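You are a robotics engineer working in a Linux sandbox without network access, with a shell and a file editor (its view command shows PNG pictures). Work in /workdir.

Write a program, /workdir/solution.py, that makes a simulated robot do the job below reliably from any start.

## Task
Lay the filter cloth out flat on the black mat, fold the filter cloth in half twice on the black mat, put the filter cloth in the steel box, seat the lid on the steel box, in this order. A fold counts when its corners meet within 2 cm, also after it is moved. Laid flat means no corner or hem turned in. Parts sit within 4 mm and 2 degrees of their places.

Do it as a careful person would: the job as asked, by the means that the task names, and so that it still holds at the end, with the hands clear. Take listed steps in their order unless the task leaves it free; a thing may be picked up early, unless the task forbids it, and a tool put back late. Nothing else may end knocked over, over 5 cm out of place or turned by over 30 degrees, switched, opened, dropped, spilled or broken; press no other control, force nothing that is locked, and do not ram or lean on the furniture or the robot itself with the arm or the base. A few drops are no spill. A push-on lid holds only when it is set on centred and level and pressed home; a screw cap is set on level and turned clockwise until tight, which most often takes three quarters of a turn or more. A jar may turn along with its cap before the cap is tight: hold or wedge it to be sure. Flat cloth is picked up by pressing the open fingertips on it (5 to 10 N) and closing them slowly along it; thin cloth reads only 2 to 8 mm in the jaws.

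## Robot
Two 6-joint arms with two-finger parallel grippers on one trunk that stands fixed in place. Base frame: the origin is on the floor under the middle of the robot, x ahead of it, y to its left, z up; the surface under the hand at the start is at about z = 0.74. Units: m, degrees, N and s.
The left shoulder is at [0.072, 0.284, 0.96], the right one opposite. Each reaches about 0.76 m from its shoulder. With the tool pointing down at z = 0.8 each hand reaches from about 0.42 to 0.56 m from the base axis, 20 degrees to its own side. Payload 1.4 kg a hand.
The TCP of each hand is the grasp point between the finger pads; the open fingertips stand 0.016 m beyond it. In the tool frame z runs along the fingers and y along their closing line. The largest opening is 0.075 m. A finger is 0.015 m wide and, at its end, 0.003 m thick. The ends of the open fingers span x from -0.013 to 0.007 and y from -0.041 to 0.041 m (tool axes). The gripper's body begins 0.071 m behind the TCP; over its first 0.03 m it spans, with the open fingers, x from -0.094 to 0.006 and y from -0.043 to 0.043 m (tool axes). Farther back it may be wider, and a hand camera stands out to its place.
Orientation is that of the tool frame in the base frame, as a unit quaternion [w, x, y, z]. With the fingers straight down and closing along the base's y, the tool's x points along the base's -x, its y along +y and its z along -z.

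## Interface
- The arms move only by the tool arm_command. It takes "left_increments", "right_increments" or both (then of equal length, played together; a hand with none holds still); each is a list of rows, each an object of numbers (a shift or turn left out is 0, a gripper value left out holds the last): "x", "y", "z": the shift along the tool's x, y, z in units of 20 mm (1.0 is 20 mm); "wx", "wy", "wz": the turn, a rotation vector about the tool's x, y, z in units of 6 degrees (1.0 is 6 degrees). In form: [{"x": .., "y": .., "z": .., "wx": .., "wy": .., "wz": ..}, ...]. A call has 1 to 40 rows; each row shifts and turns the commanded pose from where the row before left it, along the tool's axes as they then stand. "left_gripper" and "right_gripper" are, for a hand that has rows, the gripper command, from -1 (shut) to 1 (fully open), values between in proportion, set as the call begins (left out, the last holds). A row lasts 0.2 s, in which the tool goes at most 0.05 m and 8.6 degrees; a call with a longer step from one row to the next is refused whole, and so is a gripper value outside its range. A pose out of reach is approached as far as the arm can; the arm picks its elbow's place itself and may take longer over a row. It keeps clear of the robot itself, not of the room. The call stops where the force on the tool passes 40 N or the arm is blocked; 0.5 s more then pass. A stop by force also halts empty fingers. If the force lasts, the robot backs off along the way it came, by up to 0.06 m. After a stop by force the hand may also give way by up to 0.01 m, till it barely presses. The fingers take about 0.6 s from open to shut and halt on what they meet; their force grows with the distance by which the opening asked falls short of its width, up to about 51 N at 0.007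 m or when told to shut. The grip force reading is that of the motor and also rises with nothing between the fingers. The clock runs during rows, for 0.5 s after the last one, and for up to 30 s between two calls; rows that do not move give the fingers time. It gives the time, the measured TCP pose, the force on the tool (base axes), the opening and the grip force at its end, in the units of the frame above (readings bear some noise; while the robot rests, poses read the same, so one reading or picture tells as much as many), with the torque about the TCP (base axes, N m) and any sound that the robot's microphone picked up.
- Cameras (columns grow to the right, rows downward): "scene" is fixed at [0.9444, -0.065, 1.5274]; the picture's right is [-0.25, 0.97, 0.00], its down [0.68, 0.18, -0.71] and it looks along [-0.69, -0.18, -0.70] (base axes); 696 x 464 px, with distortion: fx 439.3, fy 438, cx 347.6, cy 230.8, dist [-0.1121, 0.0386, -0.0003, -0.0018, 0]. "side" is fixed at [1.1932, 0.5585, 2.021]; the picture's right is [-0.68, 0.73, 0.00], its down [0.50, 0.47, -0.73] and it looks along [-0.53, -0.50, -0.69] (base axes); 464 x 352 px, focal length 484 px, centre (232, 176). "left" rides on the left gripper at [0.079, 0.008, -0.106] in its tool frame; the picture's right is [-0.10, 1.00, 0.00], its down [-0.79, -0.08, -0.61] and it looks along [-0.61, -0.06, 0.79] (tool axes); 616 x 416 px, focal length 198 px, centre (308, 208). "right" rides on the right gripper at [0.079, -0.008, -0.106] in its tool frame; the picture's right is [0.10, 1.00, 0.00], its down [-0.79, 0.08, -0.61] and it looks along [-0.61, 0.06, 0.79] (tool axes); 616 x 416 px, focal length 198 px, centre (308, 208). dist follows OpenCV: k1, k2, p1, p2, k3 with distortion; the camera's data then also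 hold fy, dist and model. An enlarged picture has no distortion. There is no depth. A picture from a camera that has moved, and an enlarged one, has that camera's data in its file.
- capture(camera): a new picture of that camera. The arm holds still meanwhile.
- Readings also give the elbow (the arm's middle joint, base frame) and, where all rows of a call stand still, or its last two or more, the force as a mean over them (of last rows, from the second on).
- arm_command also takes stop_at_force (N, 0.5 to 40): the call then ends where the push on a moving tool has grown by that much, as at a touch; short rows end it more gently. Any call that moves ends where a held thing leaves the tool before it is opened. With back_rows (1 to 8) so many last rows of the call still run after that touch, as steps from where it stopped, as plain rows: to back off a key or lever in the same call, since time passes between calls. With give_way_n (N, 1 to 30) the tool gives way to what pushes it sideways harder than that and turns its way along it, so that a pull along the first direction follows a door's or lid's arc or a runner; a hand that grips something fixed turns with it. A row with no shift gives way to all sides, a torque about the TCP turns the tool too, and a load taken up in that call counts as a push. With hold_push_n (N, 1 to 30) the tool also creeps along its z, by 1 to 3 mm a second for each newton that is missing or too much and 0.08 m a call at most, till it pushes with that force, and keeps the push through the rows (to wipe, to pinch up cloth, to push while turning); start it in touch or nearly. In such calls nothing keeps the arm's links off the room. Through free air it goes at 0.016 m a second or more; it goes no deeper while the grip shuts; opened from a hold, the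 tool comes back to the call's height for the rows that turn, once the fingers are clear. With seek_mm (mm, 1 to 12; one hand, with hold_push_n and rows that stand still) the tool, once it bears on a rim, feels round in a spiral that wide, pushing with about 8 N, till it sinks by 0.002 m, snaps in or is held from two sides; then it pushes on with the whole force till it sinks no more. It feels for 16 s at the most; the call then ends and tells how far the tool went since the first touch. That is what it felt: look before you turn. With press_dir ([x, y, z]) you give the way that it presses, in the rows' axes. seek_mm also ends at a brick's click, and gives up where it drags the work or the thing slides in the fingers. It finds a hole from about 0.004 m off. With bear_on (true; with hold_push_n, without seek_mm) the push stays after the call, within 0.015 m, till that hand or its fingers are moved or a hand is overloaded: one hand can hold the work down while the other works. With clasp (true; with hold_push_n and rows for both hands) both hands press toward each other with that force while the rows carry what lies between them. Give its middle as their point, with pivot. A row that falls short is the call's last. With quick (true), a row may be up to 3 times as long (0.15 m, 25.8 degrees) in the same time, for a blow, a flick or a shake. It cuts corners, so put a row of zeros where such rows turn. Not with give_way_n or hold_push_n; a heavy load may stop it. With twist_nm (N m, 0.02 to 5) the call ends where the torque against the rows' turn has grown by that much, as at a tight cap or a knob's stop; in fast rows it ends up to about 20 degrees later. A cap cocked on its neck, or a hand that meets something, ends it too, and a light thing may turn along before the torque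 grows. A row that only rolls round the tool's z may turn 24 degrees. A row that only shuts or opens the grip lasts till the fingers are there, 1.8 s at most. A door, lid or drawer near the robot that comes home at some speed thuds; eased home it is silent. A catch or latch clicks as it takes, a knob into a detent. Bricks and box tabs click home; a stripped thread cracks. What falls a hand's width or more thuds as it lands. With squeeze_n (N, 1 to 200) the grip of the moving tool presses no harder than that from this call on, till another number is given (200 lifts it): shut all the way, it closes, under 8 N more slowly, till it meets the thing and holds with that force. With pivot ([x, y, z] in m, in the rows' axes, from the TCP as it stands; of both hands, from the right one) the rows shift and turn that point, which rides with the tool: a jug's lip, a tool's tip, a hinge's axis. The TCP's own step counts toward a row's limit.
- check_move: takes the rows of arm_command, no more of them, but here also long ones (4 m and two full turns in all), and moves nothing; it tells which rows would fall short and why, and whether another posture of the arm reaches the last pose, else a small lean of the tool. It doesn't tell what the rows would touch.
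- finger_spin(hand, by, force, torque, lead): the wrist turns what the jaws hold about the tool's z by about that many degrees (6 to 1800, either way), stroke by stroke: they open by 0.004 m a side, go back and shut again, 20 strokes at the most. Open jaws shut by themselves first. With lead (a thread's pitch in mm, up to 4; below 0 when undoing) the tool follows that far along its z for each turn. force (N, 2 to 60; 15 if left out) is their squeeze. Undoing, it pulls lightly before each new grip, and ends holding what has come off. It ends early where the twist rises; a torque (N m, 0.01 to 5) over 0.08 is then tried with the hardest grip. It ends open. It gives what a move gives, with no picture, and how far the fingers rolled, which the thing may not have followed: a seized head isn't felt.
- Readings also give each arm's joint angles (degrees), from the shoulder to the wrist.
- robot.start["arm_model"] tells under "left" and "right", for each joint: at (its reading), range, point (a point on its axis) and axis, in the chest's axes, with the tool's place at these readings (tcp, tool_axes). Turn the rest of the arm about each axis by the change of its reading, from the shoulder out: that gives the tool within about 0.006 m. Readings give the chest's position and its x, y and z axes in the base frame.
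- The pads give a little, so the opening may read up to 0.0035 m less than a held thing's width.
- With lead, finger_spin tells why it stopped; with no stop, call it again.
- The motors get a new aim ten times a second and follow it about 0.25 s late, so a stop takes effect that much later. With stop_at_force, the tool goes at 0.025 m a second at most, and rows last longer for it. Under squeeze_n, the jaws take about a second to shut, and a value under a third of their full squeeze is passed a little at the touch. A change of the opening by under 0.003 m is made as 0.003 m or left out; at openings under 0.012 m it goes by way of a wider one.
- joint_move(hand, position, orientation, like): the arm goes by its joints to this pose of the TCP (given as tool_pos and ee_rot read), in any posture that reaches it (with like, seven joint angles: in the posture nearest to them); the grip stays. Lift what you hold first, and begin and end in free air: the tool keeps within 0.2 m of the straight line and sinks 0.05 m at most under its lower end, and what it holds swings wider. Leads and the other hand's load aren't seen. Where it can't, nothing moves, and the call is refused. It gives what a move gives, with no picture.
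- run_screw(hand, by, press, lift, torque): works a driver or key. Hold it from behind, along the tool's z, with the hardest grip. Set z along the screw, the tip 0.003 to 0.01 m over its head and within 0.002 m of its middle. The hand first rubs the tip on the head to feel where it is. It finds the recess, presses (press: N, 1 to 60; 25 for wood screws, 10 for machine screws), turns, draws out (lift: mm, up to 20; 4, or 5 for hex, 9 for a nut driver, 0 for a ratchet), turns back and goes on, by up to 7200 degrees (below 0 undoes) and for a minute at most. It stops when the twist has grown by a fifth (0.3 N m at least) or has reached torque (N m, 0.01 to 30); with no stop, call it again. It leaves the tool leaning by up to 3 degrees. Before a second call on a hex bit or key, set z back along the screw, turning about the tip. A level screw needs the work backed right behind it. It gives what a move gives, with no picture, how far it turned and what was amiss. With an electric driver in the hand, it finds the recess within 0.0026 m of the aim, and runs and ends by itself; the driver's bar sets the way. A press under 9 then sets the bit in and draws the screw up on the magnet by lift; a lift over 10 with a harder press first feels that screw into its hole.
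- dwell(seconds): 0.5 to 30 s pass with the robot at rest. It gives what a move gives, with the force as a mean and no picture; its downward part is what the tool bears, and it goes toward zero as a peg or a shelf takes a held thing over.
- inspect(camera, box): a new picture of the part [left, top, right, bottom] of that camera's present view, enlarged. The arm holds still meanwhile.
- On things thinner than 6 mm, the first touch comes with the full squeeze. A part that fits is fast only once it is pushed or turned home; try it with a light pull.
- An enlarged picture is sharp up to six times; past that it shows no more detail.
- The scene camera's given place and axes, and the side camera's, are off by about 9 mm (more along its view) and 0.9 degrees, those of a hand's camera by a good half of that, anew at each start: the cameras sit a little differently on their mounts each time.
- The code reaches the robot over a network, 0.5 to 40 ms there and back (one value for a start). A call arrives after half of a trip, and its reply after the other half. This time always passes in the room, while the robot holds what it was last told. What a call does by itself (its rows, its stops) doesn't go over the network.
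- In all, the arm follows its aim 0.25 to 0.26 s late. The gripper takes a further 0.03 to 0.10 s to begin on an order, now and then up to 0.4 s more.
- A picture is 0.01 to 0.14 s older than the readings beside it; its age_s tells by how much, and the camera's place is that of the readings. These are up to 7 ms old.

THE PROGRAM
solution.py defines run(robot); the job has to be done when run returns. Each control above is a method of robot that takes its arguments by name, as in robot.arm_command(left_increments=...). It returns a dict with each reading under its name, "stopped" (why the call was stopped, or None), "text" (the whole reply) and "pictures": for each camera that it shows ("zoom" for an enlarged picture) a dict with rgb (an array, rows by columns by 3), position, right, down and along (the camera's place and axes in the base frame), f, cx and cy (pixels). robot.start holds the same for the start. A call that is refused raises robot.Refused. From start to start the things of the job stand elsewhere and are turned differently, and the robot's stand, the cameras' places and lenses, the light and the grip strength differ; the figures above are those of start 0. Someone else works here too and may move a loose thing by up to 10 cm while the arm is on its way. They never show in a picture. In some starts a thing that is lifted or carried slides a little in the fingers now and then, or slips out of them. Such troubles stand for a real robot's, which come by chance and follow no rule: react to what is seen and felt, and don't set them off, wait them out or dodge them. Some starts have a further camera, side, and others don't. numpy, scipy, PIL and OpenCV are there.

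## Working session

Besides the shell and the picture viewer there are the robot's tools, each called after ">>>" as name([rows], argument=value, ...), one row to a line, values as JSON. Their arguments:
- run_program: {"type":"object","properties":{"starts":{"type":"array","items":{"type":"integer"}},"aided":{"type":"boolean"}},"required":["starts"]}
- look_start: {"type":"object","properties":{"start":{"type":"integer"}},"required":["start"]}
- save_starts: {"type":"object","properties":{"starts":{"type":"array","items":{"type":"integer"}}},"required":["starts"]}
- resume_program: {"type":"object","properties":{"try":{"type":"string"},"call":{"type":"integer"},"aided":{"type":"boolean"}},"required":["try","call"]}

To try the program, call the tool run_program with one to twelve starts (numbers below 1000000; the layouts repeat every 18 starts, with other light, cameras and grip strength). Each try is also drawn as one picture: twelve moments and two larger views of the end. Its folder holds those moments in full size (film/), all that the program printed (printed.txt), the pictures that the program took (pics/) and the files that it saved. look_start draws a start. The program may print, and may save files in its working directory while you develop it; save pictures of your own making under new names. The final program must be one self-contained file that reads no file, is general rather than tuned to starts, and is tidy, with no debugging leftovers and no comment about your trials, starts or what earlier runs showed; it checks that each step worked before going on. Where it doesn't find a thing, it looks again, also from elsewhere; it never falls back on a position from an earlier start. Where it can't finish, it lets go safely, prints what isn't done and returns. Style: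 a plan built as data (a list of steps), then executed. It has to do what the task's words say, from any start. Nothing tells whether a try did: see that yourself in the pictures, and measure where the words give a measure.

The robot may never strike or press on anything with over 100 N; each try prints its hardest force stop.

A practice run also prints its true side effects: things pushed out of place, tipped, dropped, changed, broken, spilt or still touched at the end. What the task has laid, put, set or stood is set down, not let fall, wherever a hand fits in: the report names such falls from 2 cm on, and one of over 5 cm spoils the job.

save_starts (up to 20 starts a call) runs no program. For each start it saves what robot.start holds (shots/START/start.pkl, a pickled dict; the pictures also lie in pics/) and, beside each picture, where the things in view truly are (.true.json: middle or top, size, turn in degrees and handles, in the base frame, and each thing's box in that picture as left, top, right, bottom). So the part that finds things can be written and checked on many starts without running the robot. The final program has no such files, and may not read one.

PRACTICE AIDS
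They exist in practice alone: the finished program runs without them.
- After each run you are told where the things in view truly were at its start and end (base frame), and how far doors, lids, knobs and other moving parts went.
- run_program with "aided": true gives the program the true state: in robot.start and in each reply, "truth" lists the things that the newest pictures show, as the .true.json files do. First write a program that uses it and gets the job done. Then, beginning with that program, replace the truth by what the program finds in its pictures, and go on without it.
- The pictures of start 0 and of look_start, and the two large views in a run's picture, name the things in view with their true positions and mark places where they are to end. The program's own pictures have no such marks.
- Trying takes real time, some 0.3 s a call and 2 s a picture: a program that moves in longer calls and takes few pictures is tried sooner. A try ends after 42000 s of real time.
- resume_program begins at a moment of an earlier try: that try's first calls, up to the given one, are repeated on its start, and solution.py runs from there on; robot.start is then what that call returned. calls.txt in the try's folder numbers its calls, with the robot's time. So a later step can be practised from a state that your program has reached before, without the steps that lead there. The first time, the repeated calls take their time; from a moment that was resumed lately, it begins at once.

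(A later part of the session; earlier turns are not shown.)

```bash
cd /workdir && cat src/i_box.py src/y_job.py src/z_run.py src/f_cloth_vision.py
```

```text
# ---------------------------------------------------------------- into the box

BOX_TRAILING = ((0.27, 0.135, 0), (0.19, 0.13, 10), (0.12, 0.11, 20), (0.06, 0.075, 22), (0.015, 0.04, 18), (0, 0.02, 12))


def box_cloth(job):
    """Scoop the folded cloth up by the middle of its last fold, and trail it over the rim into the box."""
    rig, box, hand = job.rig, job.box, job.rig.right
    _, far_left, far_right, _ = job.cloth.quad(job.site.ahead)
    inward = left_of(unit(far_left.xy - far_right.xy))
    edge = End(job.cloth.crossing((far_left.xy + far_right.xy) / 2, inward), inward)
    options = [scoop for scoop in scoop_options(hand, edge, 4, (0,), (0,), EdgeScoop) if scoop.facing > 0]
    if not options or not take(rig, options, 0.02):
        raise Failed('the folded cloth cannot be taken')
    scoop, way = options[0], direction(box.yaw - np.pi / 2)
    end = box.middle + (BOX_HALF - 0.03) * way
    yaw = wrap(heading(way) - heading(-inward))
    stops = [(scoop.pinch + 0.02 * inward, 0.07, 0, 0), (scoop.pinch + 0.07 * inward, 0.135, 0.1, 0)]
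    stops += [(end - back * way, height, 1, trailing) for back, height, trailing in BOX_TRAILING]
    route = [hand.q]
    for xy, height, share, trailing in stops:
        route.append(hand.reach(at(xy, height), tipped(way, rad(trailing)) @ about_z(share * yaw) @ scoop.axes, route[-1]))
    for part in (slice(1, 4), slice(4, 6), slice(6, None)):
        if not rig.line({hand: route[part]}, speed=0.12):
            raise Failed('the cloth was lost on the way')
        stage_fold(part.start, [scoop])
    rig.grip({hand: 0.022})
    rig.line({hand: [upright(hand, at(hand.tip[:2] + 0.004 * way, height)) for height in (0.06, 0.13)]}, speed=0.1)


def boxed(job):
    """Whether the cloth shows in the box's opening, and nowhere outside it."""
    grid = Grid(job.box.middle - 0.2, job.box.middle + 0.2, 0.002)
    beyond = job.box.outside(grid.xy)
    shown = [grid.draw(view, cloth_pixels(view) & ~view.hidden, MAT_Z + BOX_RIM) > 0.5 for view in job.views]
    inside, outside = ([(cloth & part).sum() * grid.step ** 2 for cloth in shown] for part in (beyond < 0, beyond > 0.005))
    note('boxed', np.array(inside) * 10, np.array(outside) * 10)
    return max(inside) > 0.008 and sorted(outside)[-2] < 0.0004


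# ---------------------------------------------------------------- the job

TIME_LIMIT = 1800
MAT_FOCUS, STEEL_FOCUS = np.array([-0.02, 0.04]), np.array([0.05, -0.3])
VANTAGES = np.array([[0.0, -0.12], [0.05, -0.3], [0.2, -0.2], [-0.1, -0.35]])


class Job:
    """The robot, and the things as they were last seen."""

    def __init__(self, rig):
        self.rig, self.site, self.tries = rig, choose_site(rig), Counter()
        self.cloth = self.box = self.lid = self.carried = None
        self.views, self.shunned, self.lays, self.misses = [], [], 0, 0

    def track(self, views):
        """Follow the lid and the box in these views, search for them where they have moved, and keep clear of them."""
        lid, box = self.lid, self.box
        self.lid = lid = lid and lid.half and fit_lid(views, lid) or find_lid(views) or lid
        if lid and lid.height < BOX_RIM:
            self.box = box = box and fit_box(hide(views, lid), box) or find_box(views, lid) or box
        if lid and box:
            self.rig.obstacles.update(box=Square(box.middle, box.yaw, BOX_HALF + 0.0015, BOX_RIM),
                                      lid=Square(lid.middle, lid.yaw, LID_HALF, lid.height),
                                      knob=Square(lid.middle, 0.0, KNOB_RADIUS, lid.height + KNOB_TOP))
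            stage_things(self)

    def look(self, focus):
        """Stand back, and see the things with all cameras, closely round the focus."""
        rig = self.rig
        rig.travel({hand: watch_pose(hand, focus) for hand in rig.hands})
        hands = [rig.look(hand.name) for hand in rig.hands]
        steel = rig.fixed_views([at(STEEL_FOCUS)], 0.28)
        self.views = hands + (steel if focus is STEEL_FOCUS else rig.fixed_views([at(focus)], 0.25))
        self.cloth = cloth_outline(self.views)
        stage(f'area {self.cloth.area:.4f}')
        self.track(steel + hands)


def steel_found(job):
    return job.box is not None and job.lid is not None


def find_steel(job):
    """Look closely for the box and the lid, each time from elsewhere."""
    rig, place = job.rig, VANTAGES[job.tries[find_steel] % len(VANTAGES)]
    rig.travel({hand: watch_pose(hand, place) for hand in rig.hands})
    job.track(rig.close_views(rig.hands, [at(STEEL_FOCUS)], 0.28))


Step = namedtuple('Step', 'name act check focus tries fall_back')
PLAN = (
    Step('find the box and the lid', find_steel, steel_found, np.array([-0.06, 0.2]), 5, 0),
    Step('make room for the cloth', park_lid, lid_aside, np.array([-0.06, 0.2]), 4, 0),
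    Step('lay the cloth out flat', spread_cloth, lies_flat, MAT_FOCUS, 30, 0),
    Step('fold the cloth in half', fold_once, folded_once, MAT_FOCUS, 8, 1),
    Step('fold the cloth in half again', fold_again, folded_twice, MAT_FOCUS, 6, 2),
    Step('put the cloth in the box', box_cloth, boxed, STEEL_FOCUS, 5, 3),
    Step('seat the lid on the box', seat_lid, seated, STEEL_FOCUS, 8, 0),
)


def free_hands(job):
    """Set down whatever the hands still hold."""
    rig, carried, job.carried = job.rig, job.carried, None
    if carried and carried.hand.opening == 0 and carried.held():
        with suppress(Failed):
            carried.set_down(rig, parking_place(job))
    if carried and carried.hand.opening == 0:
        leave_knob(rig)
    put_down(rig)


def execute(job, plan):
    """Try each step until its check holds, going back where earlier work has come undone; the steps left."""
    done = 0
    while done < len(plan):
        step = plan[done]
        if step.check(job):
            done += 1
        elif step.fall_back and not plan[done - 1].check(job):
            done -= step.fall_back
        elif job.tries[step.act] >= step.tries or job.rig.time > TIME_LIMIT:
            break
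        else:
            job.tries[step.act] += 1
            note('####', step.name, job.tries[step.act])
            try:
                step.act(job)
            except (Failed, job.rig.robot.Refused) as trouble:
                print(f'{step.name}: {trouble}')
            free_hands(job)
            job.look(step.focus)
    return plan[done:]


def run(robot):
    left = PLAN
    try:
        rig = Rig(robot, start_survey(robot))
        learn_arms(rig)
        left = execute(Job(rig), PLAN)
    except (Failed, robot.Refused) as trouble:
        print(trouble)
    print('Not done: ' + '; '.join(step.name for step in left) if left else 'Done.')


# ---------------------------------------------------------------- seeing the cloth

TABLE_GRID = Grid((-0.30, -0.47), (0.37, 0.50), 0.001)


def disc(radius):
    return cv2.getStructuringElement(cv2.MORPH_ELLIPSE, (2 * radius + 1,) * 2)


def largest_patch(mask):
    """The outline of the mask's largest patch as (row, column) cells, and the patch with its holes filled."""
    outlines = cv2.findContours(np.uint8(mask), cv2.RETR_EXTERNAL, cv2.CHAIN_APPROX_NONE)[0]
    filled = np.zeros(mask.shape, np.uint8)
    if not outlines:
        return np.zeros((0, 2)), filled > 0
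    outline = max(outlines, key=cv2.contourArea)
    return outline[:, 0, ::-1], cv2.drawContours(filled, [outline], 0, 1, -1) > 0


def table_pixels(view):
    """Where the view shows the table top or what lies on it."""
    rows, columns = view.rgb.shape[:2]
    pixels = np.stack(np.meshgrid(np.arange(2, columns, 4), np.arange(2, rows, 4)), -1)
    xy = view.on_plane(pixels)[..., :2]
    on_table = (xy @ SIDE_NORMALS[:, :2].T < TABLE_SIDES + [-0.005, 0.03, 0.03, 0]).all(-1)
    return cv2.resize(np.uint8(on_table), (columns, rows), interpolation=cv2.INTER_NEAREST) > 0


def cloth_pixels(view):
    """Where the view shows the cloth: bright, and of a hue that no blend of wood and grey has."""
    logs = np.log(cv2.GaussianBlur(view.rgb.astype(np.float32), (0, 0), 2.0) + 4)
    tint = logs[..., :2] - logs[..., 1:] - view.white
    hue, light = tint[..., 1] - 1.47 * tint[..., 0], view.logs[..., 1]
    usable = table_pixels(view) & (view.rgb[..., 2] < 246)
    plain = usable & (hue < 0.055)
    if plain.sum() > 2000:
        hue = hue - np.median(hue[plain])
    hued = usable & (hue > 0.045) & (tint[..., 1] > 0.08) & ((view.rgb[..., 0] < 248) | (tint[..., 1] < 0.25))
    sure = cv2.erode(np.uint8(hued), disc(4)) > 0
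    if sure.sum() < 30:
        return np.zeros(light.shape, bool)
    level = np.percentile(light[sure], 60)
    dark = plain & (light < level - 0.5) & view.grey() & ~view.hidden
    floor = np.median(light[dark]) + 0.2 if dark.sum() > 2000 else level - 0.7
    core = cv2.morphologyEx(np.uint8(hued & (light > floor)), cv2.MORPH_OPEN, disc(2))
    rim = ((cv2.dilate(core, disc(3)) > 0) & (light > np.maximum(cv2.dilate(light, disc(3)) - 0.42, floor))
           & (view.tint()[..., 0] < 0.14) & (tint[..., 1] > 0.09))
    mask = np.uint8(rim | (cv2.erode(core, disc(3)) > 0))
    return cv2.medianBlur(cv2.morphologyEx(mask, cv2.MORPH_CLOSE, disc(2)), 3) > 0


class Outline:
    """The cloth's outline on the mat's plane, as points a millimetre apart, counter-clockwise."""

    def __init__(self, mask):
        cells, self.mask = largest_patch(mask)
        self.area = self.mask.sum() * TABLE_GRID.step ** 2
        self.points = np.zeros((0, 2))
        if self.area > 5e-4:
            xy = gaussian_filter1d(TABLE_GRID.place(cells), 1.0, axis=0, mode='wrap')
            xy = xy if cv2.contourArea(np.float32(xy), True) > 0 else xy[::-1]
            along = np.r_[0, np.cumsum(norm(np.diff(xy, axis=0), axis=1))]
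            self.points = np.stack([np.interp(np.arange(0, along[-1], 0.001), along, c) for c in xy.T], 1)
            self.middle = TABLE_GRID.place(np.argwhere(self.mask).mean(0))

    def peaks(self, arm, widest):
        """Where the outline, taken at this scale, turns left most sharply."""
        if len(self.points) < 4 * arm:
            return []
        ahead, behind = (unit(np.roll(self.points, -k, 0) - self.points) for k in (arm, -arm))
        angles = np.arctan2((left_of(ahead) * behind).sum(1), (ahead * behind).sum(1)) % (2 * np.pi)
        return np.flatnonzero((angles == minimum_filter1d(angles, arm, mode='wrap')) & (angles < widest))

    def square_corner(self, index):
        """The corner that the sides round this point of the outline would make, were its tip not turned."""
        rough = Corner(np.roll(self.points, -index, 0), 36, 80, 0.03)
        return Corner(np.roll(self.points, -self.nearest(self.crossing(rough.xy, rough.inward)), 0), 27, 70, 0.02)

    @cached_property
    def corners(self):
        """The pointed places of the outline, and the square corners whose tips stand up or are turned in."""
        pointed = [Corner(np.roll(self.points, -k, 0), 4, 32, 0.001) for k in self.peaks(22, rad(135))]
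        cropped = [self.square_corner(k) for k in self.peaks(55, rad(122))]
        corners = []
        for corner in sorted(pointed + [c for c in cropped if c.doubt < 7 and c.blunt > 0.003], key=lambda c: c.doubt):
            if all(norm(corner.xy - other.xy) > 0.03 for other in corners):
                corners.append(corner)
        return corners

    def nearest(self, xy):
        return int(norm(self.points - xy, axis=1).argmin())

    def crossing(self, xy, along):
        """The place nearest to xy where the outline crosses the line through it."""
        aside = np.abs((self.points - xy) @ left_of(along))
        return self.points[(norm(self.points - xy, axis=1) + 10 * aside).argmin()]

    def bulge(self, start, end, skip=0.0):
        """How far the outline strays from the straight line between two of its places, the shorter way round."""
        first, last = sorted((self.nearest(start), self.nearest(end)))
        arc = min(self.points[first:last + 1], np.vstack([self.points[last:], self.points[:first + 1]]), key=len)
        middle = np.minimum(norm(arc - start, axis=1), norm(arc - end, axis=1)) >= skip
        return np.abs((arc[middle] - start) @ left_of(unit(end - start))).max(initial=0)

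    def quad(self, ahead):
        """The outline's corners near-left, far-left, far-right and near-right, taking it for a rectangle."""
        if len(self.points) < 300:
            raise Failed('the cloth is not in view')
        ahead = direction(heading(ahead) + wrap(rad(cv2.minAreaRect(np.float32(self.points))[2]) - heading(ahead), np.pi / 2))
        return [self.square_corner((self.points @ (a * ahead + b * left_of(ahead))).argmax())
                for a, b in ((-1, 1), (1, 1), (1, -1), (-1, -1))]


class Corner:
    """A corner of an outline that starts there: where its sides meet, how much of its tip is missing, how sure it is."""

    def __init__(self, points, first, last, missing):
        sides, anchors, wobble = [], [], 0
        for stretch in (points[first:last], points[-first:-last:-1]):
            anchor, way = stretch.mean(0), np.linalg.svd(stretch - stretch.mean(0))[2][0]
            wobble = max(wobble, np.abs((stretch - anchor) @ left_of(way)).max())
            sides.append(way * np.sign(way @ (stretch[-1] - stretch[0])))
            anchors.append(anchor)
        steps = np.linalg.lstsq(np.transpose([sides[0], -sides[1]]), anchors[1] - anchors[0], rcond=None)[0]
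        crossing = anchors[0] + steps[0] * sides[0]
        self.inward = unit(sides[0] + sides[1])
        self.blunt = max(((np.vstack([points[:last], points[-last:]]) - crossing) @ self.inward).min(), 0)
        self.xy = crossing if self.blunt < missing + 0.003 else points[0]
        self.angle = np.arccos(np.clip(sides[0] @ sides[1], -1, 1))
        self.doubt = (((self.angle - np.pi / 2) / rad(12)) ** 2 + (max(self.blunt - missing, 0) / 0.0015) ** 2
                      + (wobble / 0.0015) ** 2 + missing / 0.01)


def cloth_outline(views):
    """The outline of what some view shows as cloth and no view shows as bare."""
    cloth, bare = False, False
    for view in views:
        pixels, light = cloth_pixels(view), view.logs[..., 1]
        pale = ~pixels & ~view.wood() & (light > (np.median(light[pixels]) - 0.3 if pixels.any() else np.inf))
        unknown = view.hidden | (cv2.dilate(cv2.erode(np.uint8(pale), disc(2)), disc(4)) > 0)
        shown = np.uint8(TABLE_GRID.draw(view, pixels, MAT_Z + 0.001) > 0.5)
        filled = largest_patch(cv2.morphologyEx(shown, cv2.MORPH_CLOSE, disc(9)))[1]
        cloth, bare = cloth | filled, bare | (TABLE_GRID.draw(view, ~unknown, MAT_Z + 0.001) > 0.9) & ~filled
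    return Outline(cv2.morphologyEx(np.uint8(cloth & ~bare), cv2.MORPH_OPEN, disc(1)))


def printed_line(views, xy, along, stretch, height, reach):
    """The point abreast of xy on the line that is printed along this stretch from it; None if none shows."""
    across = np.arange(-reach - 0.006, reach + 0.006, 0.0005)
    spots = xy + np.linspace(*stretch, 17)[:, None, None] * along + across[:, None] * left_of(along)
    offsets = []
    for view in views:
        pixels = view.project(np.dstack([spots, np.full(spots.shape[:2], MAT_Z + height)]))
        if view.inside(pixels).all() and not view.sample(np.uint8(view.hidden), pixels).any():
            blue = gaussian_filter1d(view.sample(view.logs[..., 2] - view.logs[..., 0], pixels).mean(0), 2)
            dip = np.minimum(blue[:-24], blue[24:]) - blue[12:-12]
            offsets += [across[12 + dip.argmax()]] if dip.max() > 0.012 else []
    return xy + np.median(offsets) * left_of(along) if offsets else None
```

```bash
cd /workdir && cat src/d_motion.py
```

```text
# ---------------------------------------------------------------- motion

JOINT_SIGNS = {'left': np.array([-1, 1, 1, 1, 1, 1]), 'right': np.array([1, 1, 1, 1, -1, -1])}
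JOINT_STIFFNESS = np.array([80., 80, 80, 10, 10, 10])
JOINT_EASE = np.array([1, 1, 1, 0.5, 0.3, 0.3])
OPEN = 0.075
ROW_TIME = 0.2
GRIPPER_BALLS = np.array([[-0.044, 0, -0.12, 0.04], [-0.066, 0, -0.085, 0.045], [-0.022, 0, -0.085, 0.045],
                          [0.04, 0, -0.105, 0.014], [0.085, 0, -0.112, 0.021], [-0.02, 0, -0.045, 0.032],
                          [-0.008, 0, -0.015, 0.02], [-0.003, 0, 0.005, 0.012]])
PLATE = np.array([[-0.09, -0.432, 0.795], [0.161, 0.432, 0.858]])
PLATE_MARGINS = np.array([0.017, 0.015, 0.017, 0.017, 0.034, 0.035, 0.015, 0.016, 0.038, 0.038, 0.048])
ARM_GAP = 0.02


def grip_axes(facing, tilt=0.0, tilt_heading=None):
    """Tool axes with the camera looking along facing, and the fingers tilted toward tilt_heading."""
    toward = facing if tilt_heading is None else tilt_heading
    return turn(-tilt * np.r_[left_of(direction(toward)), 0]) @ about_z(facing) @ FINGERS_DOWN


def gap_between(balls, others):
    return (norm(balls[:, None, :3] - others[:, :3], axis=2) - balls[:, 3:] - others[:, 3]).min()


def tip_jacobian(q):
    def tip(angles):
        tcp, axes = chain(angles)[3:]
        return tcp + axes @ TCP_TO_TIP
    return np.array([(tip(q + 1e-4 * e) - tip(q)) / 1e-4 for e in np.eye(6)]).T


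class Hand:
    """One arm, addressed by the true pose of the point between its fingertips."""

    def __init__(self, name, survey, start, obstacles):
        self.name, self.survey, self.obstacles = name, survey, obstacles
        self.read(start)
        self.aim = self.q.copy()
        self.goal = self.q.copy()
        self.load, self.support, self.burden = np.zeros(6), np.zeros(6), 0.0
        self.opening, self.astray = OPEN, False

    def read(self, reply):
        angles = np.array(reply[self.name + '_joint angles'])[[0, 1, 3, 4, 5, 6]]
        self.q = rad(angles - [0, 0, 0, 0, 90, 0]) * JOINT_SIGNS[self.name]
        self.width = reply[self.name + '_grip_width']
        self.force = self.survey.stand()[1] @ reply[self.name + '_wrist_force']

    @property
    def foot(self):
        return self.survey.foot_pose(self.name)[0]

    def pose(self, q=None):
        tcp, axes = self.survey.tool_pose(self.name, self.q if q is None else q)
        return tcp + axes @ TCP_TO_TIP, axes

    @property
    def tip(self):
        return self.pose()[0]

    def joints(self, tip, axes):
        return self.survey.joints_for(self.name, tip - axes @ TCP_TO_TIP, axes)

    def crowding(self, q):
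        """How far each part of the hand intrudes on the room kept round the robot, the table and the things on it."""
        balls = self.balls(q)[-11:]
        shift, swing = self.survey.stand()
        centres = (balls[:, :3] - shift) @ swing
        gaps = [norm(centres - np.clip(centres, *PLATE), axis=1) - balls[:, 3] - PLATE_MARGINS,
                norm(balls[3:, :2] - self.foot[:2], axis=1) - balls[3:, 3] - 0.07,
                balls[:-3, 2] - balls[:-3, 3] - MAT_Z - 0.015]
        gaps += [thing.gaps(balls[:-2]) - 0.013 for thing in self.obstacles.values()]
        return np.maximum(-np.concatenate(gaps), 0)

    def can_take(self, q, intrusion=0.0):
        return joint_room(q) > rad(2) and self.crowding(q).max() <= intrusion

    def reach(self, tip, axes, guess=None, hinge=None):
        """Joint angles that put the fingertips there, the axes turned as little as need be, and that about the hinge."""
        def misfit(q):
            place, actual = self.pose(q)
            error = turn_vector(actual @ axes.T)
            error = error if hinge is None else error - 0.7 * (error @ hinge) * hinge
            return np.r_[(place - tip) / 0.0005, error / rad(10), self.crowding(q) / 0.001]

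        low, high = JOINT_LOW + rad(2), JOINT_HIGH - rad(2)
        q = self.joints(tip, axes)
        guess = q if guess is None else guess
        if self.can_take(q) and abs(q[5] - guess[5]) < np.pi:
            return q
        return least_squares(misfit, np.clip(guess, low + 0.01, high - 0.01), bounds=(low, high), ftol=1e-3,
                             max_nfev=60).x

    def shifted(self, q, tip):
        """Joint angles near these that bring the fingertips to this place nearby."""
        for _ in range(3):
            slopes = self.survey.foot_pose(self.name)[1] @ tip_jacobian(q) * JOINT_EASE
            step = slopes.T @ np.linalg.solve(slopes @ slopes.T + 1e-4 * np.eye(3), tip - self.pose(q)[0])
            q = np.clip(q + JOINT_EASE * step, JOINT_LOW - rad(2), JOINT_HIGH + rad(2))
        return q

    def outward(self, xy):
        return heading(np.asarray(xy)[:2] - self.foot[:2])

    def balls(self, q=None):
        """Balls (x, y, z, radius) that cover the arm; the last eight are the hand."""
        q = (self.q if q is None else q) + self.survey.x[self.survey.part[self.name]][:6]
        elbow, joint, wrist, tcp, axes = chain(q)
        motor = wrist + 0.055 * np.cross(about_z(q[0])[:, 1], unit(joint - wrist))
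        centres = np.vstack([np.linspace(0 * elbow, elbow, 6), np.linspace(elbow, joint, 6), wrist, motor,
                             tcp + GRIPPER_BALLS[:, :3] @ axes.T])
        foot, lean = self.survey.foot_pose(self.name)
        return np.c_[foot + centres @ lean.T, np.r_[np.full(14, 0.042), GRIPPER_BALLS[:, 3]]]

    def fingers(self, q, opening):
        """Balls that cover the fingers at this opening."""
        tip, axes = self.pose(q)
        return np.array([np.r_[tip + axes @ [x, side * (opening / 2 + y), z], radius] for side in (1, -1)
                         for x, y, z, radius in ((0, 0, -0.006, 0.008), (-0.004, 0.002, -0.024, 0.012),
                                                 (-0.01, 0.004, -0.045, 0.018))])

    def bearing(self, force, q=None):
        """The joint offsets with which the fingertips exert this force."""
        return tip_jacobian(self.q if q is None else q).T @ (self.survey.stand()[1].T @ force) / JOINT_STIFFNESS

    def aims_along(self, path, load):
        """Joint aims that make the sticking joints follow the path, bear the hand's burden and end with this load."""
        usual = stiction(self.q)
        lead = np.clip(self.aim - self.q - self.load - self.support, -1.8 * usual, 1.8 * usual)
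        ways = first_ways = np.sign(lead)
        surplus = np.maximum(np.abs(lead) - usual, -rad(0.15)) * (np.abs(lead) > 0.6 * usual) * (not self.load.any())
        driven, last, aims = np.zeros(6, bool), self.q, []
        for k, q in enumerate(path):
            moves, presses = np.abs(q - last) > rad(0.1), np.abs(load) > 0.5 * usual
            ways = np.where(presses, np.sign(load), np.where(moves, np.sign(q - last), ways))
            driven, last = driven | moves | presses, np.where(moves, q, last)
            kept = (ways == first_ways) * (np.abs(q - self.q) < rad(15)) * ~presses
            lead = lead + driven * np.clip(ways * (stiction(q) + kept * surplus) - lead, -rad(1.6), rad(1.6))
            share = min((k + 1) / max(len(path) - 1, 1), 1)
            self.support = self.bearing(self.burden * UP, q) if self.burden else np.zeros(6)
            aims.append(q + lead + self.support + self.load + share * (load - self.load))
        return aims


def row_between(before, after):
    """The row that leads from one set of joint angles to another."""
    (tcp, axes), (next_tcp, next_axes) = chain(before)[3:], chain(after)[3:]
    numbers = np.r_[axes.T @ (next_tcp - tcp) / 0.02, turn_vector(axes.T @ next_axes) / rad(6)]
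    return dict(zip(('x', 'y', 'z', 'wx', 'wy', 'wz'), numbers.tolist()))


def row_length(before, after):
    """That row's share of the longest step allowed."""
    numbers = list(row_between(before, after).values())
    return max(norm(numbers[:3]) * 0.02 / 0.049, norm(numbers[3:]) * 6 / 8.4)


def short_steps(before, after):
    """The way between two sets of joint angles for each hand, cut into steps that a row can make."""
    parts = int(np.ceil(max(row_length(a, b) for a, b in zip(before, after))))
    if parts <= 1:
        return [after]
    stops = np.linspace(before, after, parts + 1)
    return [step for a, b in zip(stops, stops[1:]) for step in short_steps(a, b)]


def paced(path):
    """The path (steps by hands by joints), slowed where it is fast and eased in and out."""
    lengths = np.array([max(max(row_length(a, b) for a, b in zip(before, after)), np.abs(after - before).max() / rad(13))
                        for before, after in zip(path, path[1:])])
    gone = np.cumsum(lengths) - lengths / 2
    allowed = np.minimum(np.sqrt(0.04 + np.minimum(0.5 * gone, 0.22 * (lengths.sum() - gone))), 0.86)
    times = np.r_[0, np.cumsum(np.maximum(lengths / allowed, 1))]
    return interp1d(times, path, axis=0)(np.linspace(0, times[-1], int(np.ceil(times[-1] - 0.01)) + 1))


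class Rig:
    """Both arms and all cameras."""

    def __init__(self, robot, survey):
        self.robot, self.survey, self.obstacles, self.time = robot, survey, {}, 0.0
        self.left, self.right = self.hands = [Hand(name, survey, robot.start, self.obstacles) for name in HANDS]

    def other(self, hand):
        return self.right if hand is self.left else self.left

    def hidden(self, view):
        """Where the robot may stand between the camera and the table."""
        mask = np.uint8(~view.clear_of_gripper())
        shift, swing = self.survey.stand()
        plate = np.array([[x, y, z] for x in np.linspace(*PLATE[:, 0], 3) for y in np.linspace(*PLATE[:, 1], 9)
                          for z in PLATE[:, 2]]) @ swing.T + shift
        plate = plate[(plate - view.place) @ view.axes[:, 2] > 0.05]
        if len(plate):
            cv2.fillConvexPoly(mask, cv2.convexHull(np.int32(view.project(plate))), 1)
        for hand in self.hands:
            for ball in hand.balls()[:0 if hand.name == view.camera else None]:
                depth = (ball[:3] - view.place) @ view.axes[:, 2]
                if depth > 0.1:
                    radius = (ball[3] + 0.022) * view.focal[0] * norm(ball[:3] - view.place) / depth ** 2
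                    cv2.circle(mask, tuple(int(n) for n in view.project(ball[:3])), int(radius), 1, -1)
        return mask > 0

    def read(self, reply):
        for hand in self.hands:
            hand.read(reply)
        self.time = reply['time_s']
        return reply

    def anchor(self, hand):
        """Make the pose where the hand is its commanded pose, which is unknown after a row fell short."""
        q = hand.q.copy()
        tcp, axes = chain(q)[3:]
        angles = np.degrees(q * JOINT_SIGNS[hand.name]) + [0, 0, 0, 0, 90, 0]
        with suppress(self.robot.Refused):
            self.read(self.robot.joint_move(hand=hand.name, position=(self.survey.foot[hand.name] + tcp).tolist(),
                                            orientation=np.roll(Rotation.from_matrix(axes).as_quat(), 1).tolist(),
                                            like=np.insert(angles, 2, 0).tolist()))
            hand.aim, hand.astray = q, False
        note('anchor', hand.name, not hand.astray)

    def command(self, steps, **arguments):
        """One call that leads the hands' aims through these steps; its reply, and the number of rows that ran."""
        for hand, aims in steps.items():
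            arguments[hand.name + '_increments'] = [row_between(a, b) for a, b in zip([hand.aim] + aims, aims)]
        reply = self.read(self.robot.arm_command(**arguments))
        short = dict(re.findall(r'(\w+) hand out of reach.*?row (\d+)', reply['text'])) if len(steps) == 2 else {}
        count = min([len(aims)] + [int(row) for row in short.values()])
        for hand, aims in steps.items():
            hand.aim, hand.astray = aims[count - 1], hand.astray or hand.name in short
            if reply['stopped']:
                hand.aim, hand.goal, hand.astray = hand.q.copy(), hand.q.copy(), False
                hand.load, hand.support = np.zeros(6), np.zeros(6)
            if hand.astray and hand.tip[2] > MAT_Z + 0.025:
                self.anchor(hand)
        return reply, count

    def set_jaws(self, openings):
        for hand, opening in openings.items():
            hand.opening = opening
        return {hand.name + '_gripper': float(2 * opening / OPEN - 1) for hand, opening in openings.items()}

    def play(self, paths, openings=None, loads=None, **options):
        """Run joint paths of equal length; False if the robot stopped short of their end."""
        hands, aims = list(paths), []
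        path = paced(np.stack([[hand.q] + list(paths[hand]) for hand in hands], 1))
        for k, hand in enumerate(hands):
            load = (loads or {}).get(hand, np.zeros(6))
            aims.append(hand.aims_along(list(path[1:, k]) + [path[-1, k]], load))
            hand.goal, hand.load = path[-1, k], load
        steps = [np.array([hand.aim for hand in hands])]
        for step in np.stack(aims, 1):
            steps += short_steps(steps[-1], step)
        steps, jaws, setbacks = steps[1:], self.set_jaws(openings or {}), 0
        while steps:
            chunk = (short_steps(np.array([hand.aim for hand in hands]), steps[0]) + steps[1:])
            reply, count = self.command({hand: [step[k] for step in chunk[:40]] for k, hand in enumerate(hands)},
                                        **jaws, **options)
            setbacks += count < len(chunk[:40])
            if reply['stopped'] or 'meet the other arm' in reply['text'] or setbacks > 3:
                return False
            steps, jaws = chunk[count:], {}
        return True

    def skirt(self, before, after, depth=3):
        """The step from one set of joint angles to the next, with more stops where it would cut close by something."""
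        middle = {hand: (before[hand] + q) / 2 for hand, q in after.items()}
        cutting = [hand for hand, q in middle.items() if hand.crowding(q).max() > 0.007]
        if not cutting or not depth:
            return [after]
        for hand in cutting:
            place = (hand.pose(before[hand])[0] + hand.pose(after[hand])[0]) / 2
            middle[hand] = hand.reach(place, hand.pose(middle[hand])[1], middle[hand])
        if any(hand.crowding(middle[hand]).max() > 0.007 for hand in cutting):
            return [after]
        return self.skirt(before, middle, depth - 1) + self.skirt(middle, after, depth - 1)

    def trace(self, routes, speed, rows=1, arcs=False):
        """Joint paths that lead the fingertips in step through lists of joint angles, straight or round the shoulder."""
        steps = [{hand: hand.q for hand in routes}]
        stops = {hand: [(hand.pose(q)[0], q) for q in [hand.q] + route] for hand, route in routes.items()}
        for k in range(len(next(iter(routes.values())))):
            legs = {hand: stop[k] + stop[k + 1] for hand, stop in stops.items()}
            count = max(max(norm(end - tip) / (speed * ROW_TIME), np.abs(end_q - q).max() / rad(12))
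                        for tip, q, end, end_q in legs.values())
            for share in np.linspace(0, 1, max(int(np.ceil(count)), rows) + 1)[1:]:
                step = {}
                for hand, (tip, q, end, end_q) in legs.items():
                    place = tip + share * (end - tip)
                    if arcs:
                        radii = norm(np.array([tip, end])[:, :2] - hand.foot[:2], axis=1)
                        place[:2] = hand.foot[:2] + np.interp(share, [0, 1], radii) * direction(hand.outward(place))
                    step[hand] = hand.shifted(q + share * (end_q - q), place)
                    if share < 1 and hand.crowding(step[hand]).max() > 0.003:
                        step[hand] = hand.reach(place, hand.pose(step[hand])[1], step[hand])
                steps += self.skirt(steps[-1], step)
        return {hand: [step[hand] for step in steps[1:]] for hand in routes}

    def line(self, routes, speed=0.2, rows=1, **extras):
        return self.play(self.trace(routes, speed, rows), **extras)

    def swing(self, goals, **extras):
        """Go to these joint angles by the shortest way."""
        count = int(max(np.abs(q - hand.q).max() / rad(12) for hand, q in goals.items())) + 2
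        return self.play({hand: np.linspace(hand.q, q, count)[1:] for hand, q in goals.items()}, **extras)

    def travel(self, goals, **extras):
        """Go through free air to these joint angles, one hand waiting for the other where they would meet."""
        paths = self.trace({hand: [q] for hand, q in goals.items()}, 0.25, arcs=True)
        count = len(next(iter(paths.values())))
        balls = [[hand.balls(q) for q in [hand.q] + paths.get(hand, [hand.q] * count)] for hand in self.hands]

        def steps(wait):
            return np.clip(np.arange(count + abs(wait) + 1)[:, None] - np.maximum([wait, -wait], 0), 0, count)

        def gap(wait):
            return min(gap_between(balls[0][i], balls[1][j]) for i, j in steps(wait))

        wait = max((0, -count // 2, count // 2, -count, count), key=lambda wait: min(gap(wait), ARM_GAP))
        return self.play({hand: [([hand.q] + paths[hand])[k] for k in ks[1:]]
                          for hand, ks in zip(self.hands, steps(wait).T) if hand in goals}, **extras)

    def settle(self, hands, within=0.003, tries=2):
        """Nudge the joints until the fingertips rest where they were last sent."""
        for _ in range(tries):
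            astray = [hand for hand in hands if norm(hand.tip - hand.pose(hand.goal)[0]) > within]
            if astray:
                self.play({hand: [hand.goal] for hand in astray})

    def grip(self, openings, rows=2, **options):
        """Set the fingers' openings while the arms keep their aim."""
        self.command({hand: [hand.aim] * rows for hand in openings}, **self.set_jaws(openings), **options)

    def rest(self, seconds):
        self.read(self.robot.dwell(seconds=seconds))

    def look(self, camera):
        """A new picture; that of a hand camera is fitted to the mat."""
        for pause in (0, 1.0):
            if pause:
                self.rest(pause)
            view = self.survey.view(camera, self.robot.capture(camera=camera)['pictures'][camera])
            view.registered = camera not in HANDS or self.survey.register(view)
            if view.registered:
                break
        view.hidden = self.hidden(view)
        return view

    def glance(self, hand):
        """A new picture of a hand's camera, placed by the arm's readings alone."""
        return self.survey.view(hand.name, self.robot.capture(camera=hand.name)['pictures'][hand.name])

    def zoom(self, view, points, margin=0.0):
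        """An enlarged picture, from where the view was taken, of the part round these points."""
        spots = np.array([point + margin * np.array([x, y, 0]) for point in points for x in (-1, 1) for y in (-1, 1)])
        pixels, size = view.project(spots), np.array(view.rgb.shape[1::-1])
        span = size * np.clip((np.ptp(pixels, axis=0) / size).max(), 1 / 6, 1)
        corner = np.clip((pixels.min(0) + pixels.max(0) - span) / 2, 0, size - span)
        box = [int(n) for n in np.r_[corner, corner + span]]
        close = self.survey.view(view.camera, self.robot.inspect(camera=view.camera, box=box)['pictures']['zoom'])
        close.place, close.axes = view.place, view.axes
        close.hidden = self.hidden(close)
        return close

    def fixed_views(self, points, margin=0.0):
        """Enlarged pictures of these points from the cameras that stand in the room."""
        return [self.zoom(self.survey.view(*start), points, margin) for start in self.survey.fixed.items()]

    def close_views(self, hands, points, margin):
        """Enlarged pictures of these points from the cameras in the room and those of these hands."""
        return self.fixed_views(points, margin) + [self.zoom(self.look(hand.name), points, margin) for hand in hands]
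```

```bash
cd /workdir && cat dev/harness.py dev/xs.py dev/xc.py dev/xl.py; cat dev/dry20.py; ls runs | tail -30
```

```text
# ================= dev harness
import pickle, time, base64, zlib, builtins
np.set_printoptions(precision=3, suppress=True, linewidth=200)
def pack(sv):
    d = dict(sv.__dict__); d['fixed'] = {k: {**v, 'rgb': v['rgb'].shape} for k, v in d['fixed'].items()}
    return pickle.dumps(d)
def unpack(b):
    sv = Survey.__new__(Survey); sv.__dict__.update(pickle.loads(b))
    sv.fixed = {k: {**v, 'rgb': np.zeros(v['rgb'], np.uint8)} for k, v in sv.fixed.items()}
    return sv
class Spy:
    def __init__(s, robot, n=0):
        s.robot, s.start, s.Refused, s.n, s.log, s.rig, s.extra, s.truth, s.t = robot, robot.start, robot.Refused, n, [], None, None, robot.start.get('truth'), 0
        s.states = {}
    def __getattr__(s, name):
        f = getattr(s.robot, name)
        def g(**k):
            if s.rig is not None:
                s.states[s.n] = dict(survey=pack(s.rig.survey), hands=[dict(aim=s.aims[i], goal=h.goal, load=s.loads[i], opening=h.opening) for i, h in enumerate(s.rig.hands)])
            r = f(**k); s.n += 1; s.t = r.get('time_s', s.t)
            if s.rig is not None: s.aims = [h.aim.copy() for h in s.rig.hands]; s.loads = [h.load.copy() for h in s.rig.hands]
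            if r.get('truth'): s.truth = r['truth']
            s.log.append(dict(n=s.n, name=name, args=k, reply=dict(r), x=None if s.rig is None else s.rig.survey.x.copy(), aims=getattr(s, 'aims', None)))
            if name == 'arm_command':
                odd = [l for l in r['text'].split('\n') if not l.startswith(('left_', 'right_', 'chest', 'time_s', 'truth', 'stops so far')) and 'joints allow' not in l]
                if odd: note('!!', ' '.join(odd)[:130])
            return r
        return g
    def attach(s, rig):
        s.rig = rig; s.aims = [h.aim.copy() for h in rig.hands]; s.loads = [h.load.copy() for h in rig.hands]
    def thing(s, name):
        return next((t for t in s.truth if t['name'] == name), None)
    def save(s):
        if s.rig is not None:
            s.states[s.n] = dict(survey=pack(s.rig.survey), hands=[dict(aim=h.aim, goal=h.goal, load=h.load, opening=h.opening) for h in s.rig.hands])
        for e in s.log:
            for p in e['reply'].get('pictures', {}).values():
                if not isinstance(p['rgb'], bytes): p['rgb'] = cv2.imencode('.jpg', p['rgb'][:, :, ::-1], [cv2.IMWRITE_JPEG_QUALITY, 97, cv2.IMWRITE_JPEG_SAMPLING_FACTOR, cv2.IMWRITE_JPEG_SAMPLING_FACTOR_444])[1].tobytes()
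        pickle.dump(dict(log=s.log, states=s.states, start=s.start, extra=dict(mat=s.mat, more=s.extra)), open('log.pkl', 'wb'))
def dev_rig(robot):
    if RESUME is None:
        spy = Spy(robot); survey = start_survey(spy); rig = Rig(spy, survey); spy.attach(rig)
        spy.mat = spy.thing('black mat') if spy.truth else None
        return spy, rig, False
    R = pickle.loads(zlib.decompress(base64.b64decode(RESUME)))
    def off(r): return abs(r[2]['time_s'] - robot.start.get('time_s', r[2]['time_s'])) + norm(np.subtract(r[2]['right_tool_pos'], robot.start.get('right_tool_pos', r[2]['right_tool_pos'])))
    n, st, start = min(R, key=off)
    spy = Spy(robot, n); survey = unpack(st['survey'])
    spy.start = {**start, **{k: v for k, v in robot.start.items()}, 'truth': start['truth']}; spy.mat = start.get('mat'); spy.truth = start['truth']
    rig = Rig(spy, survey)
    for h, d in zip(rig.hands, st['hands']): h.__dict__.update(d)
    spy.attach(rig)
    return spy, rig, True
def to_mat(spy, p):
    m = spy.mat; p = np.array(p, float)
    return (p - [m['top'][0], m['top'][1], 0]) @ about_z(rad(m['yaw'] + 90))
SPY = []
def note(*a):
    with open('notes.txt', 'a') as f: builtins.print(f'[{SPY[0].n} {SPY[0].t:.0f}s]' if SPY else '', *[(x * 1e3).round().astype(int).tolist() if isinstance(x, np.ndarray) else f'{x:.3f}' if isinstance(x, float) else x for x in a], file=f)
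def say(spy, *a): note(*a)
def stage(tag, scoops=None, margin=None):
    spy = SPY[0]; rig = spy.rig; n0 = spy.n
    if scoops:
        if margin: rig.fixed_views([s.hand.tip for s in scoops], margin)
        elif spy.truth: [spy.inspect(camera=s.hand.name,box=[238,140,378,234]) for s in scoops]
    T = next((t for e in spy.log[::-1][:(spy.n - n0 if scoops else 7)] for t in e['reply'].get('truth') or [] if t['name'] == 'filter cloth'), None)
    if T is None: return note('==', tag, *[f'w{s.hand.width * 1e4:.0f}' for s in scoops or []])
    C = to_mat(spy, T['own_corners'])
    if not scoops: return note('==', tag, 'open', T['lies_open'], 'top', T['top_z'], C - [0, 0, MAT_Z], 'D', np.sort([norm(C[i] - C[j]) for i in range(4) for j in range(i)]))
    if margin:
        a, b = [s.hand.tip for s in scoops]; u = unit(np.r_[(a - b)[:2], 0]); F = np.array([np.cross(u, UP), u, UP]).T; m = (a + b) / 2
        L = (C - [m[0], m[1], MAT_Z]) @ F
        return note('  ', tag, 'tips z', np.array([a[2], b[2]]) - MAT_Z, 'span', norm(a - b), 'w', [round(s.hand.width * 1e4) for s in scoops], 'corners(fwd,left,z)', L[np.lexsort((L[:, 0], L[:, 1] < 0))], 'D', np.sort([norm(C[i] - C[j]) for i in range(4) for j in range(i)]))
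    out = []
    for s in scoops:
        t, A = s.hand.pose(); k = np.argsort(norm(C - t, axis=1))[:s.layers]
        out += [f'{s.hand.name[0]} w{s.hand.width * 1e4:.0f} z{(t[2] - MAT_Z) * 1e3:.0f} pinch {(s.pinch - s.xy) @ s.inward * 1e3:.0f} tool', (C[k] - t) @ A]
    note('  ', tag, *out)
def run(robot):
    spy, rig, resumed = dev_rig(robot); SPY[:] = [spy]
    try: experiment(spy, rig, resumed)
    except Exception:
        import traceback; note(traceback.format_exc())
    spy.save()
REC=[]; RNG=[np.random.default_rng(0)]
def stage_fold(tag,scoops):
    rig=SPY[0].rig; snap(rig,tag,np.mean([s.hand.tip for s in scoops],0)*[1,1,0]+[0,0,MAT_Z+.03],.2,[s.hand for s in scoops])
def vary(s,**k):
    for a,v in k.items(): setattr(s,a,v[RNG[0].integers(len(v))] if isinstance(v,tuple) else v)
    s.aim_at(s.xy); return s
def stage_scoop(tag,scoops):
    spy=SPY[0]
    for s in scoops:
        if isinstance(s,LinePinch): continue
        if tag=='down':
            s.rec=dict(kind=getattr(s,'name',type(s).__name__),hand=s.hand.name,**{k:getattr(s,k) for k in 'xy bisector inward layers opening step lead slide press narrowest tilt facing swing middle pinch'.split()}); REC.append(s.rec); spy.extra=REC
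        d=s.rec[tag]=dict(pose=s.hand.pose(),w=s.hand.width,F=s.hand.force.copy(),q=s.hand.q.copy(),n=spy.n)
        if tag!='ready' and (s.layers>1 or tag!='shut'):
            spy.inspect(camera=s.hand.name,box=[218,120,398,242]); d['pic']=spy.n
            if spy.truth: d['C']=to_mat(spy,fresh_truth('filter cloth')['own_corners'])
            if tag in('held','high') and 'C' in d:
                t,A=d['pose']; k=np.argsort(norm(d['C']-t,axis=1))[:s.layers]; r=s.rec
                note(f"   {tag} {r['kind']} {s.hand.name[0]} sw{np.degrees(s.swing):.0f} op{s.opening*1e3:.0f} st{s.step*1e3:.1f} ld{s.lead*1e3:.0f} sl{s.slide} | w{s.hand.width*1e4:.0f} z{(t[2]-MAT_Z)*1e3:.0f} pinch {(s.pinch-s.xy)@s.inward*1e3:.0f} tool",(d['C'][k]-t)@A)
def caught(s):
    d=s.rec.get('high') or s.rec['held']; t,A=d['pose']; k=np.argsort(norm(d['C']-t,axis=1))[:s.layers]; L=(d['C'][k]-t)@A
    return (d['C'][k][:,2]>t[2]-.006).all() and (np.abs(L[:,1])<.007).all()
def undo(rig,scoops):
    home={s:s.pinch-((s.pinch-s.xy)@s.inward-.015)*s.inward for s in scoops}
    rig.line({s.hand:[s.pose(.004,home[s],1)] for s in scoops},speed=.06)
    rig.grip({s.hand:.016 for s in scoops})
    rig.line({s.hand:[s.pose(.005,home[s]-.024*s.inward),s.pose(.04,home[s]-.024*s.inward)] for s in scoops},speed=.08)
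def flat_truth(job):
    t=fresh_truth('filter cloth'); C=to_mat(SPY[0],t['own_corners']); D=np.sort([norm(C[i]-C[j]) for i in range(4) for j in range(i)])
    note('flaw',float(flaw(job.cloth,job.site)))
    return t['lies_open']>=.97 and D[0]>.3 and job.cloth.quad(job.site.ahead) is not None
def attempt(job,name,act,focus,look=True):
    note('####',name,1); ok=True
    try: act(job)
    except (Failed,job.rig.robot.Refused) as e: print(f'{name}: {e}'); ok=False
    if look or not ok: free_hands(job); job.look(focus)
    return ok
def corners_now():
    return to_mat(SPY[0],fresh_truth('filter cloth')['own_corners'])-[0,0,MAT_Z]
def snap(rig,tag,point,margin=.12,hands=()):
    n=SPY[0].n+1; rig.fixed_views([point],margin)
    for h in hands: rig.glance(h)
    C=corners_now(); note('  snap',tag,f'pic{n}',C,'D',np.sort([norm(C[i]-C[j]) for i in range(4) for j in range(i)]),'tips',*[h.tip-[0,0,MAT_Z] for h in rig.hands],'w',[round(h.width*1e4) for h in rig.hands])
def resumed_job(spy,rig,focus=MAT_FOCUS):
    job=Job(rig); job.box=true_square(spy,'steel box',BOX_HALF,BOX_RIM); job.lid=true_lid(); job.lid.half=LID_HALF; job.lid.height=max(job.lid.height,.008)
    hands=[rig.look(h.name) for h in rig.hands]; steel=rig.fixed_views([at(STEEL_FOCUS)],0.28)
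    job.views=hands+rig.fixed_views([at(focus)],.25); job.cloth=cloth_outline(job.views); job.track(steel+hands)
    return job
LIDS=np.array([[0.263, -0.644], [0.659, -0.388], [0.683, -0.403], [0.705, -0.352], [0.706, -0.343], [0.647, -0.348], [0.618, -0.231], [0.623, -0.29], [0.678, -0.251], [0.73, -0.211], [0.639, -0.254], [0.581, -0.254], [0.667, -0.355], [0.643, -0.302], [0.608, -0.395], [0.644, -0.39], [0.686, -0.363], [0.642, -0.254]])
def layout(spy):
    t=spy.thing('steel lid'); return int(norm(LIDS-t['centre'][:2],axis=1).argmin())
def last_truth(spy,name):
    return next((t for e in spy.log[::-1] for t in e['reply'].get('truth') or [] if t['name']==name),None) or next(t for t in spy.start['truth'] if t['name']==name)
def true_square(spy,name,half=.103,height=.048):
    t=last_truth(spy,name); return Square(to_mat(spy,t['centre']),rad(t['yaw']-spy.mat['yaw']),half,height)
VARIANT=dict(wide=.03,long=.035,fill=.8,swing=0)
def fresh_truth(name):
    spy=SPY[0]
    for cam in (None,'scene','left','right'):
        if cam: spy.capture(camera=cam)
        for e in spy.log[::-1]:
            if e['name'] not in('capture','inspect'): break
            t=next((t for t in e['reply'].get('truth') or [] if t['name']==name),None)
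            if t: return t
    return last_truth(spy,name)
def dq(s,T): return 'None' if s is None else f'{((s.middle-T.middle)*1e3).round(1)} {np.degrees(wrap(s.yaw-T.yaw,np.pi/2)):.1f}d z{(s.height-T.height)*1e3:.1f} sl{np.degrees(s.slope).round(1)}'
def true_lid():
    spy=SPY[0]; t=fresh_truth('steel lid'); s=Square(to_mat(spy,t['centre']),rad(t['yaw']-spy.mat['yaw']),.105,t['centre'][2]-.801+.0515); s.t=t; return s
def stage_lid(tag,a,b=None,aim=None):
    spy=SPY[0]
    if not spy.truth: return note('  ',tag,a.middle,None if b is None else dq(b,a))
    T=true_lid(); B=true_square(spy,'steel box'); B.height=.0515
    note('  ',tag,'| true-box',dq(T,B).split(' sl')[0],'tilt',T.t['tilt'],'| thought',dq(a,T),*(['| aim',aim-B.middle,'box',B.middle] if aim is not None else ['| seen',dq(b,T)]))
def stage_box(tag,b):
    if SPY[0].truth: note('  ',tag,dq(b,true_square(SPY[0],'steel box')))
    else: note('  ',tag,b and b.middle)
def stage_things(job):
    spy=SPY[0]
    if not spy.truth: return note('   things',job.lid.middle,job.lid.height,job.box.middle)
    L=true_lid(); B=true_square(spy,'steel box')
    if max(norm(job.lid.middle-L.middle),norm(job.box.middle-B.middle),abs(job.lid.height-L.height))>.003 or not job.lid.half: note('   THINGS lid',dq(job.lid,L),job.lid.half,'box',dq(job.box,B))
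def print(*a): note('PRINT',*a)
__name__='x'; exec(open('/workdir/dev/dry.py').read())
for n in (1,6,10,5,12,17,2,4,9):
    r,rig=make(n); box=rig.obstacles['box']; h=rig.right; print(n,box.middle,h.foot[:2])
    for wd,fd in ((-45,45),(45,-45),(-135,-45),(135,45)):
        way=direction(rad(wd)); end=box.middle+.085*way; q=None; s=f'   way {wd:4}'
        for back,H,lean in ((.165,.27,20),(.15,.2,20),(.07,.135,20),(.02,.07,20),(0,.026,20)):
            A=tipped(way,rad(lean))@grip_axes(rad(fd)); q=h.reach(at(end-back*way,H),A,q,np.r_[left_of(way),0]); t,B=h.pose(q); z=B[:,2]
            s+=f' | e{norm(t-at(end-back*way,H))*1e3:2.0f} lean{np.degrees(np.arcsin(-z[:2]@way)):3.0f} side{np.degrees(np.arcsin(z[:2]@left_of(way))):3.0f} yaw{np.degrees(wrap(heading(B[:2,1])-rad(wd),np.pi)):3.0f}'
        print(s)
026_start7
026_start8
027_start1
028_start2
029_start1
029_start10
029_start12
029_start13
029_start14
029_start15
029_start16
029_start2
029_start4
029_start5
029_start7
029_start9
030_start1
030_start10
030_start12
030_start13
030_start14
030_start17
030_start2
030_start4
030_start5
030_start7
030_start8
030_start9
031_start10
032_start12
```

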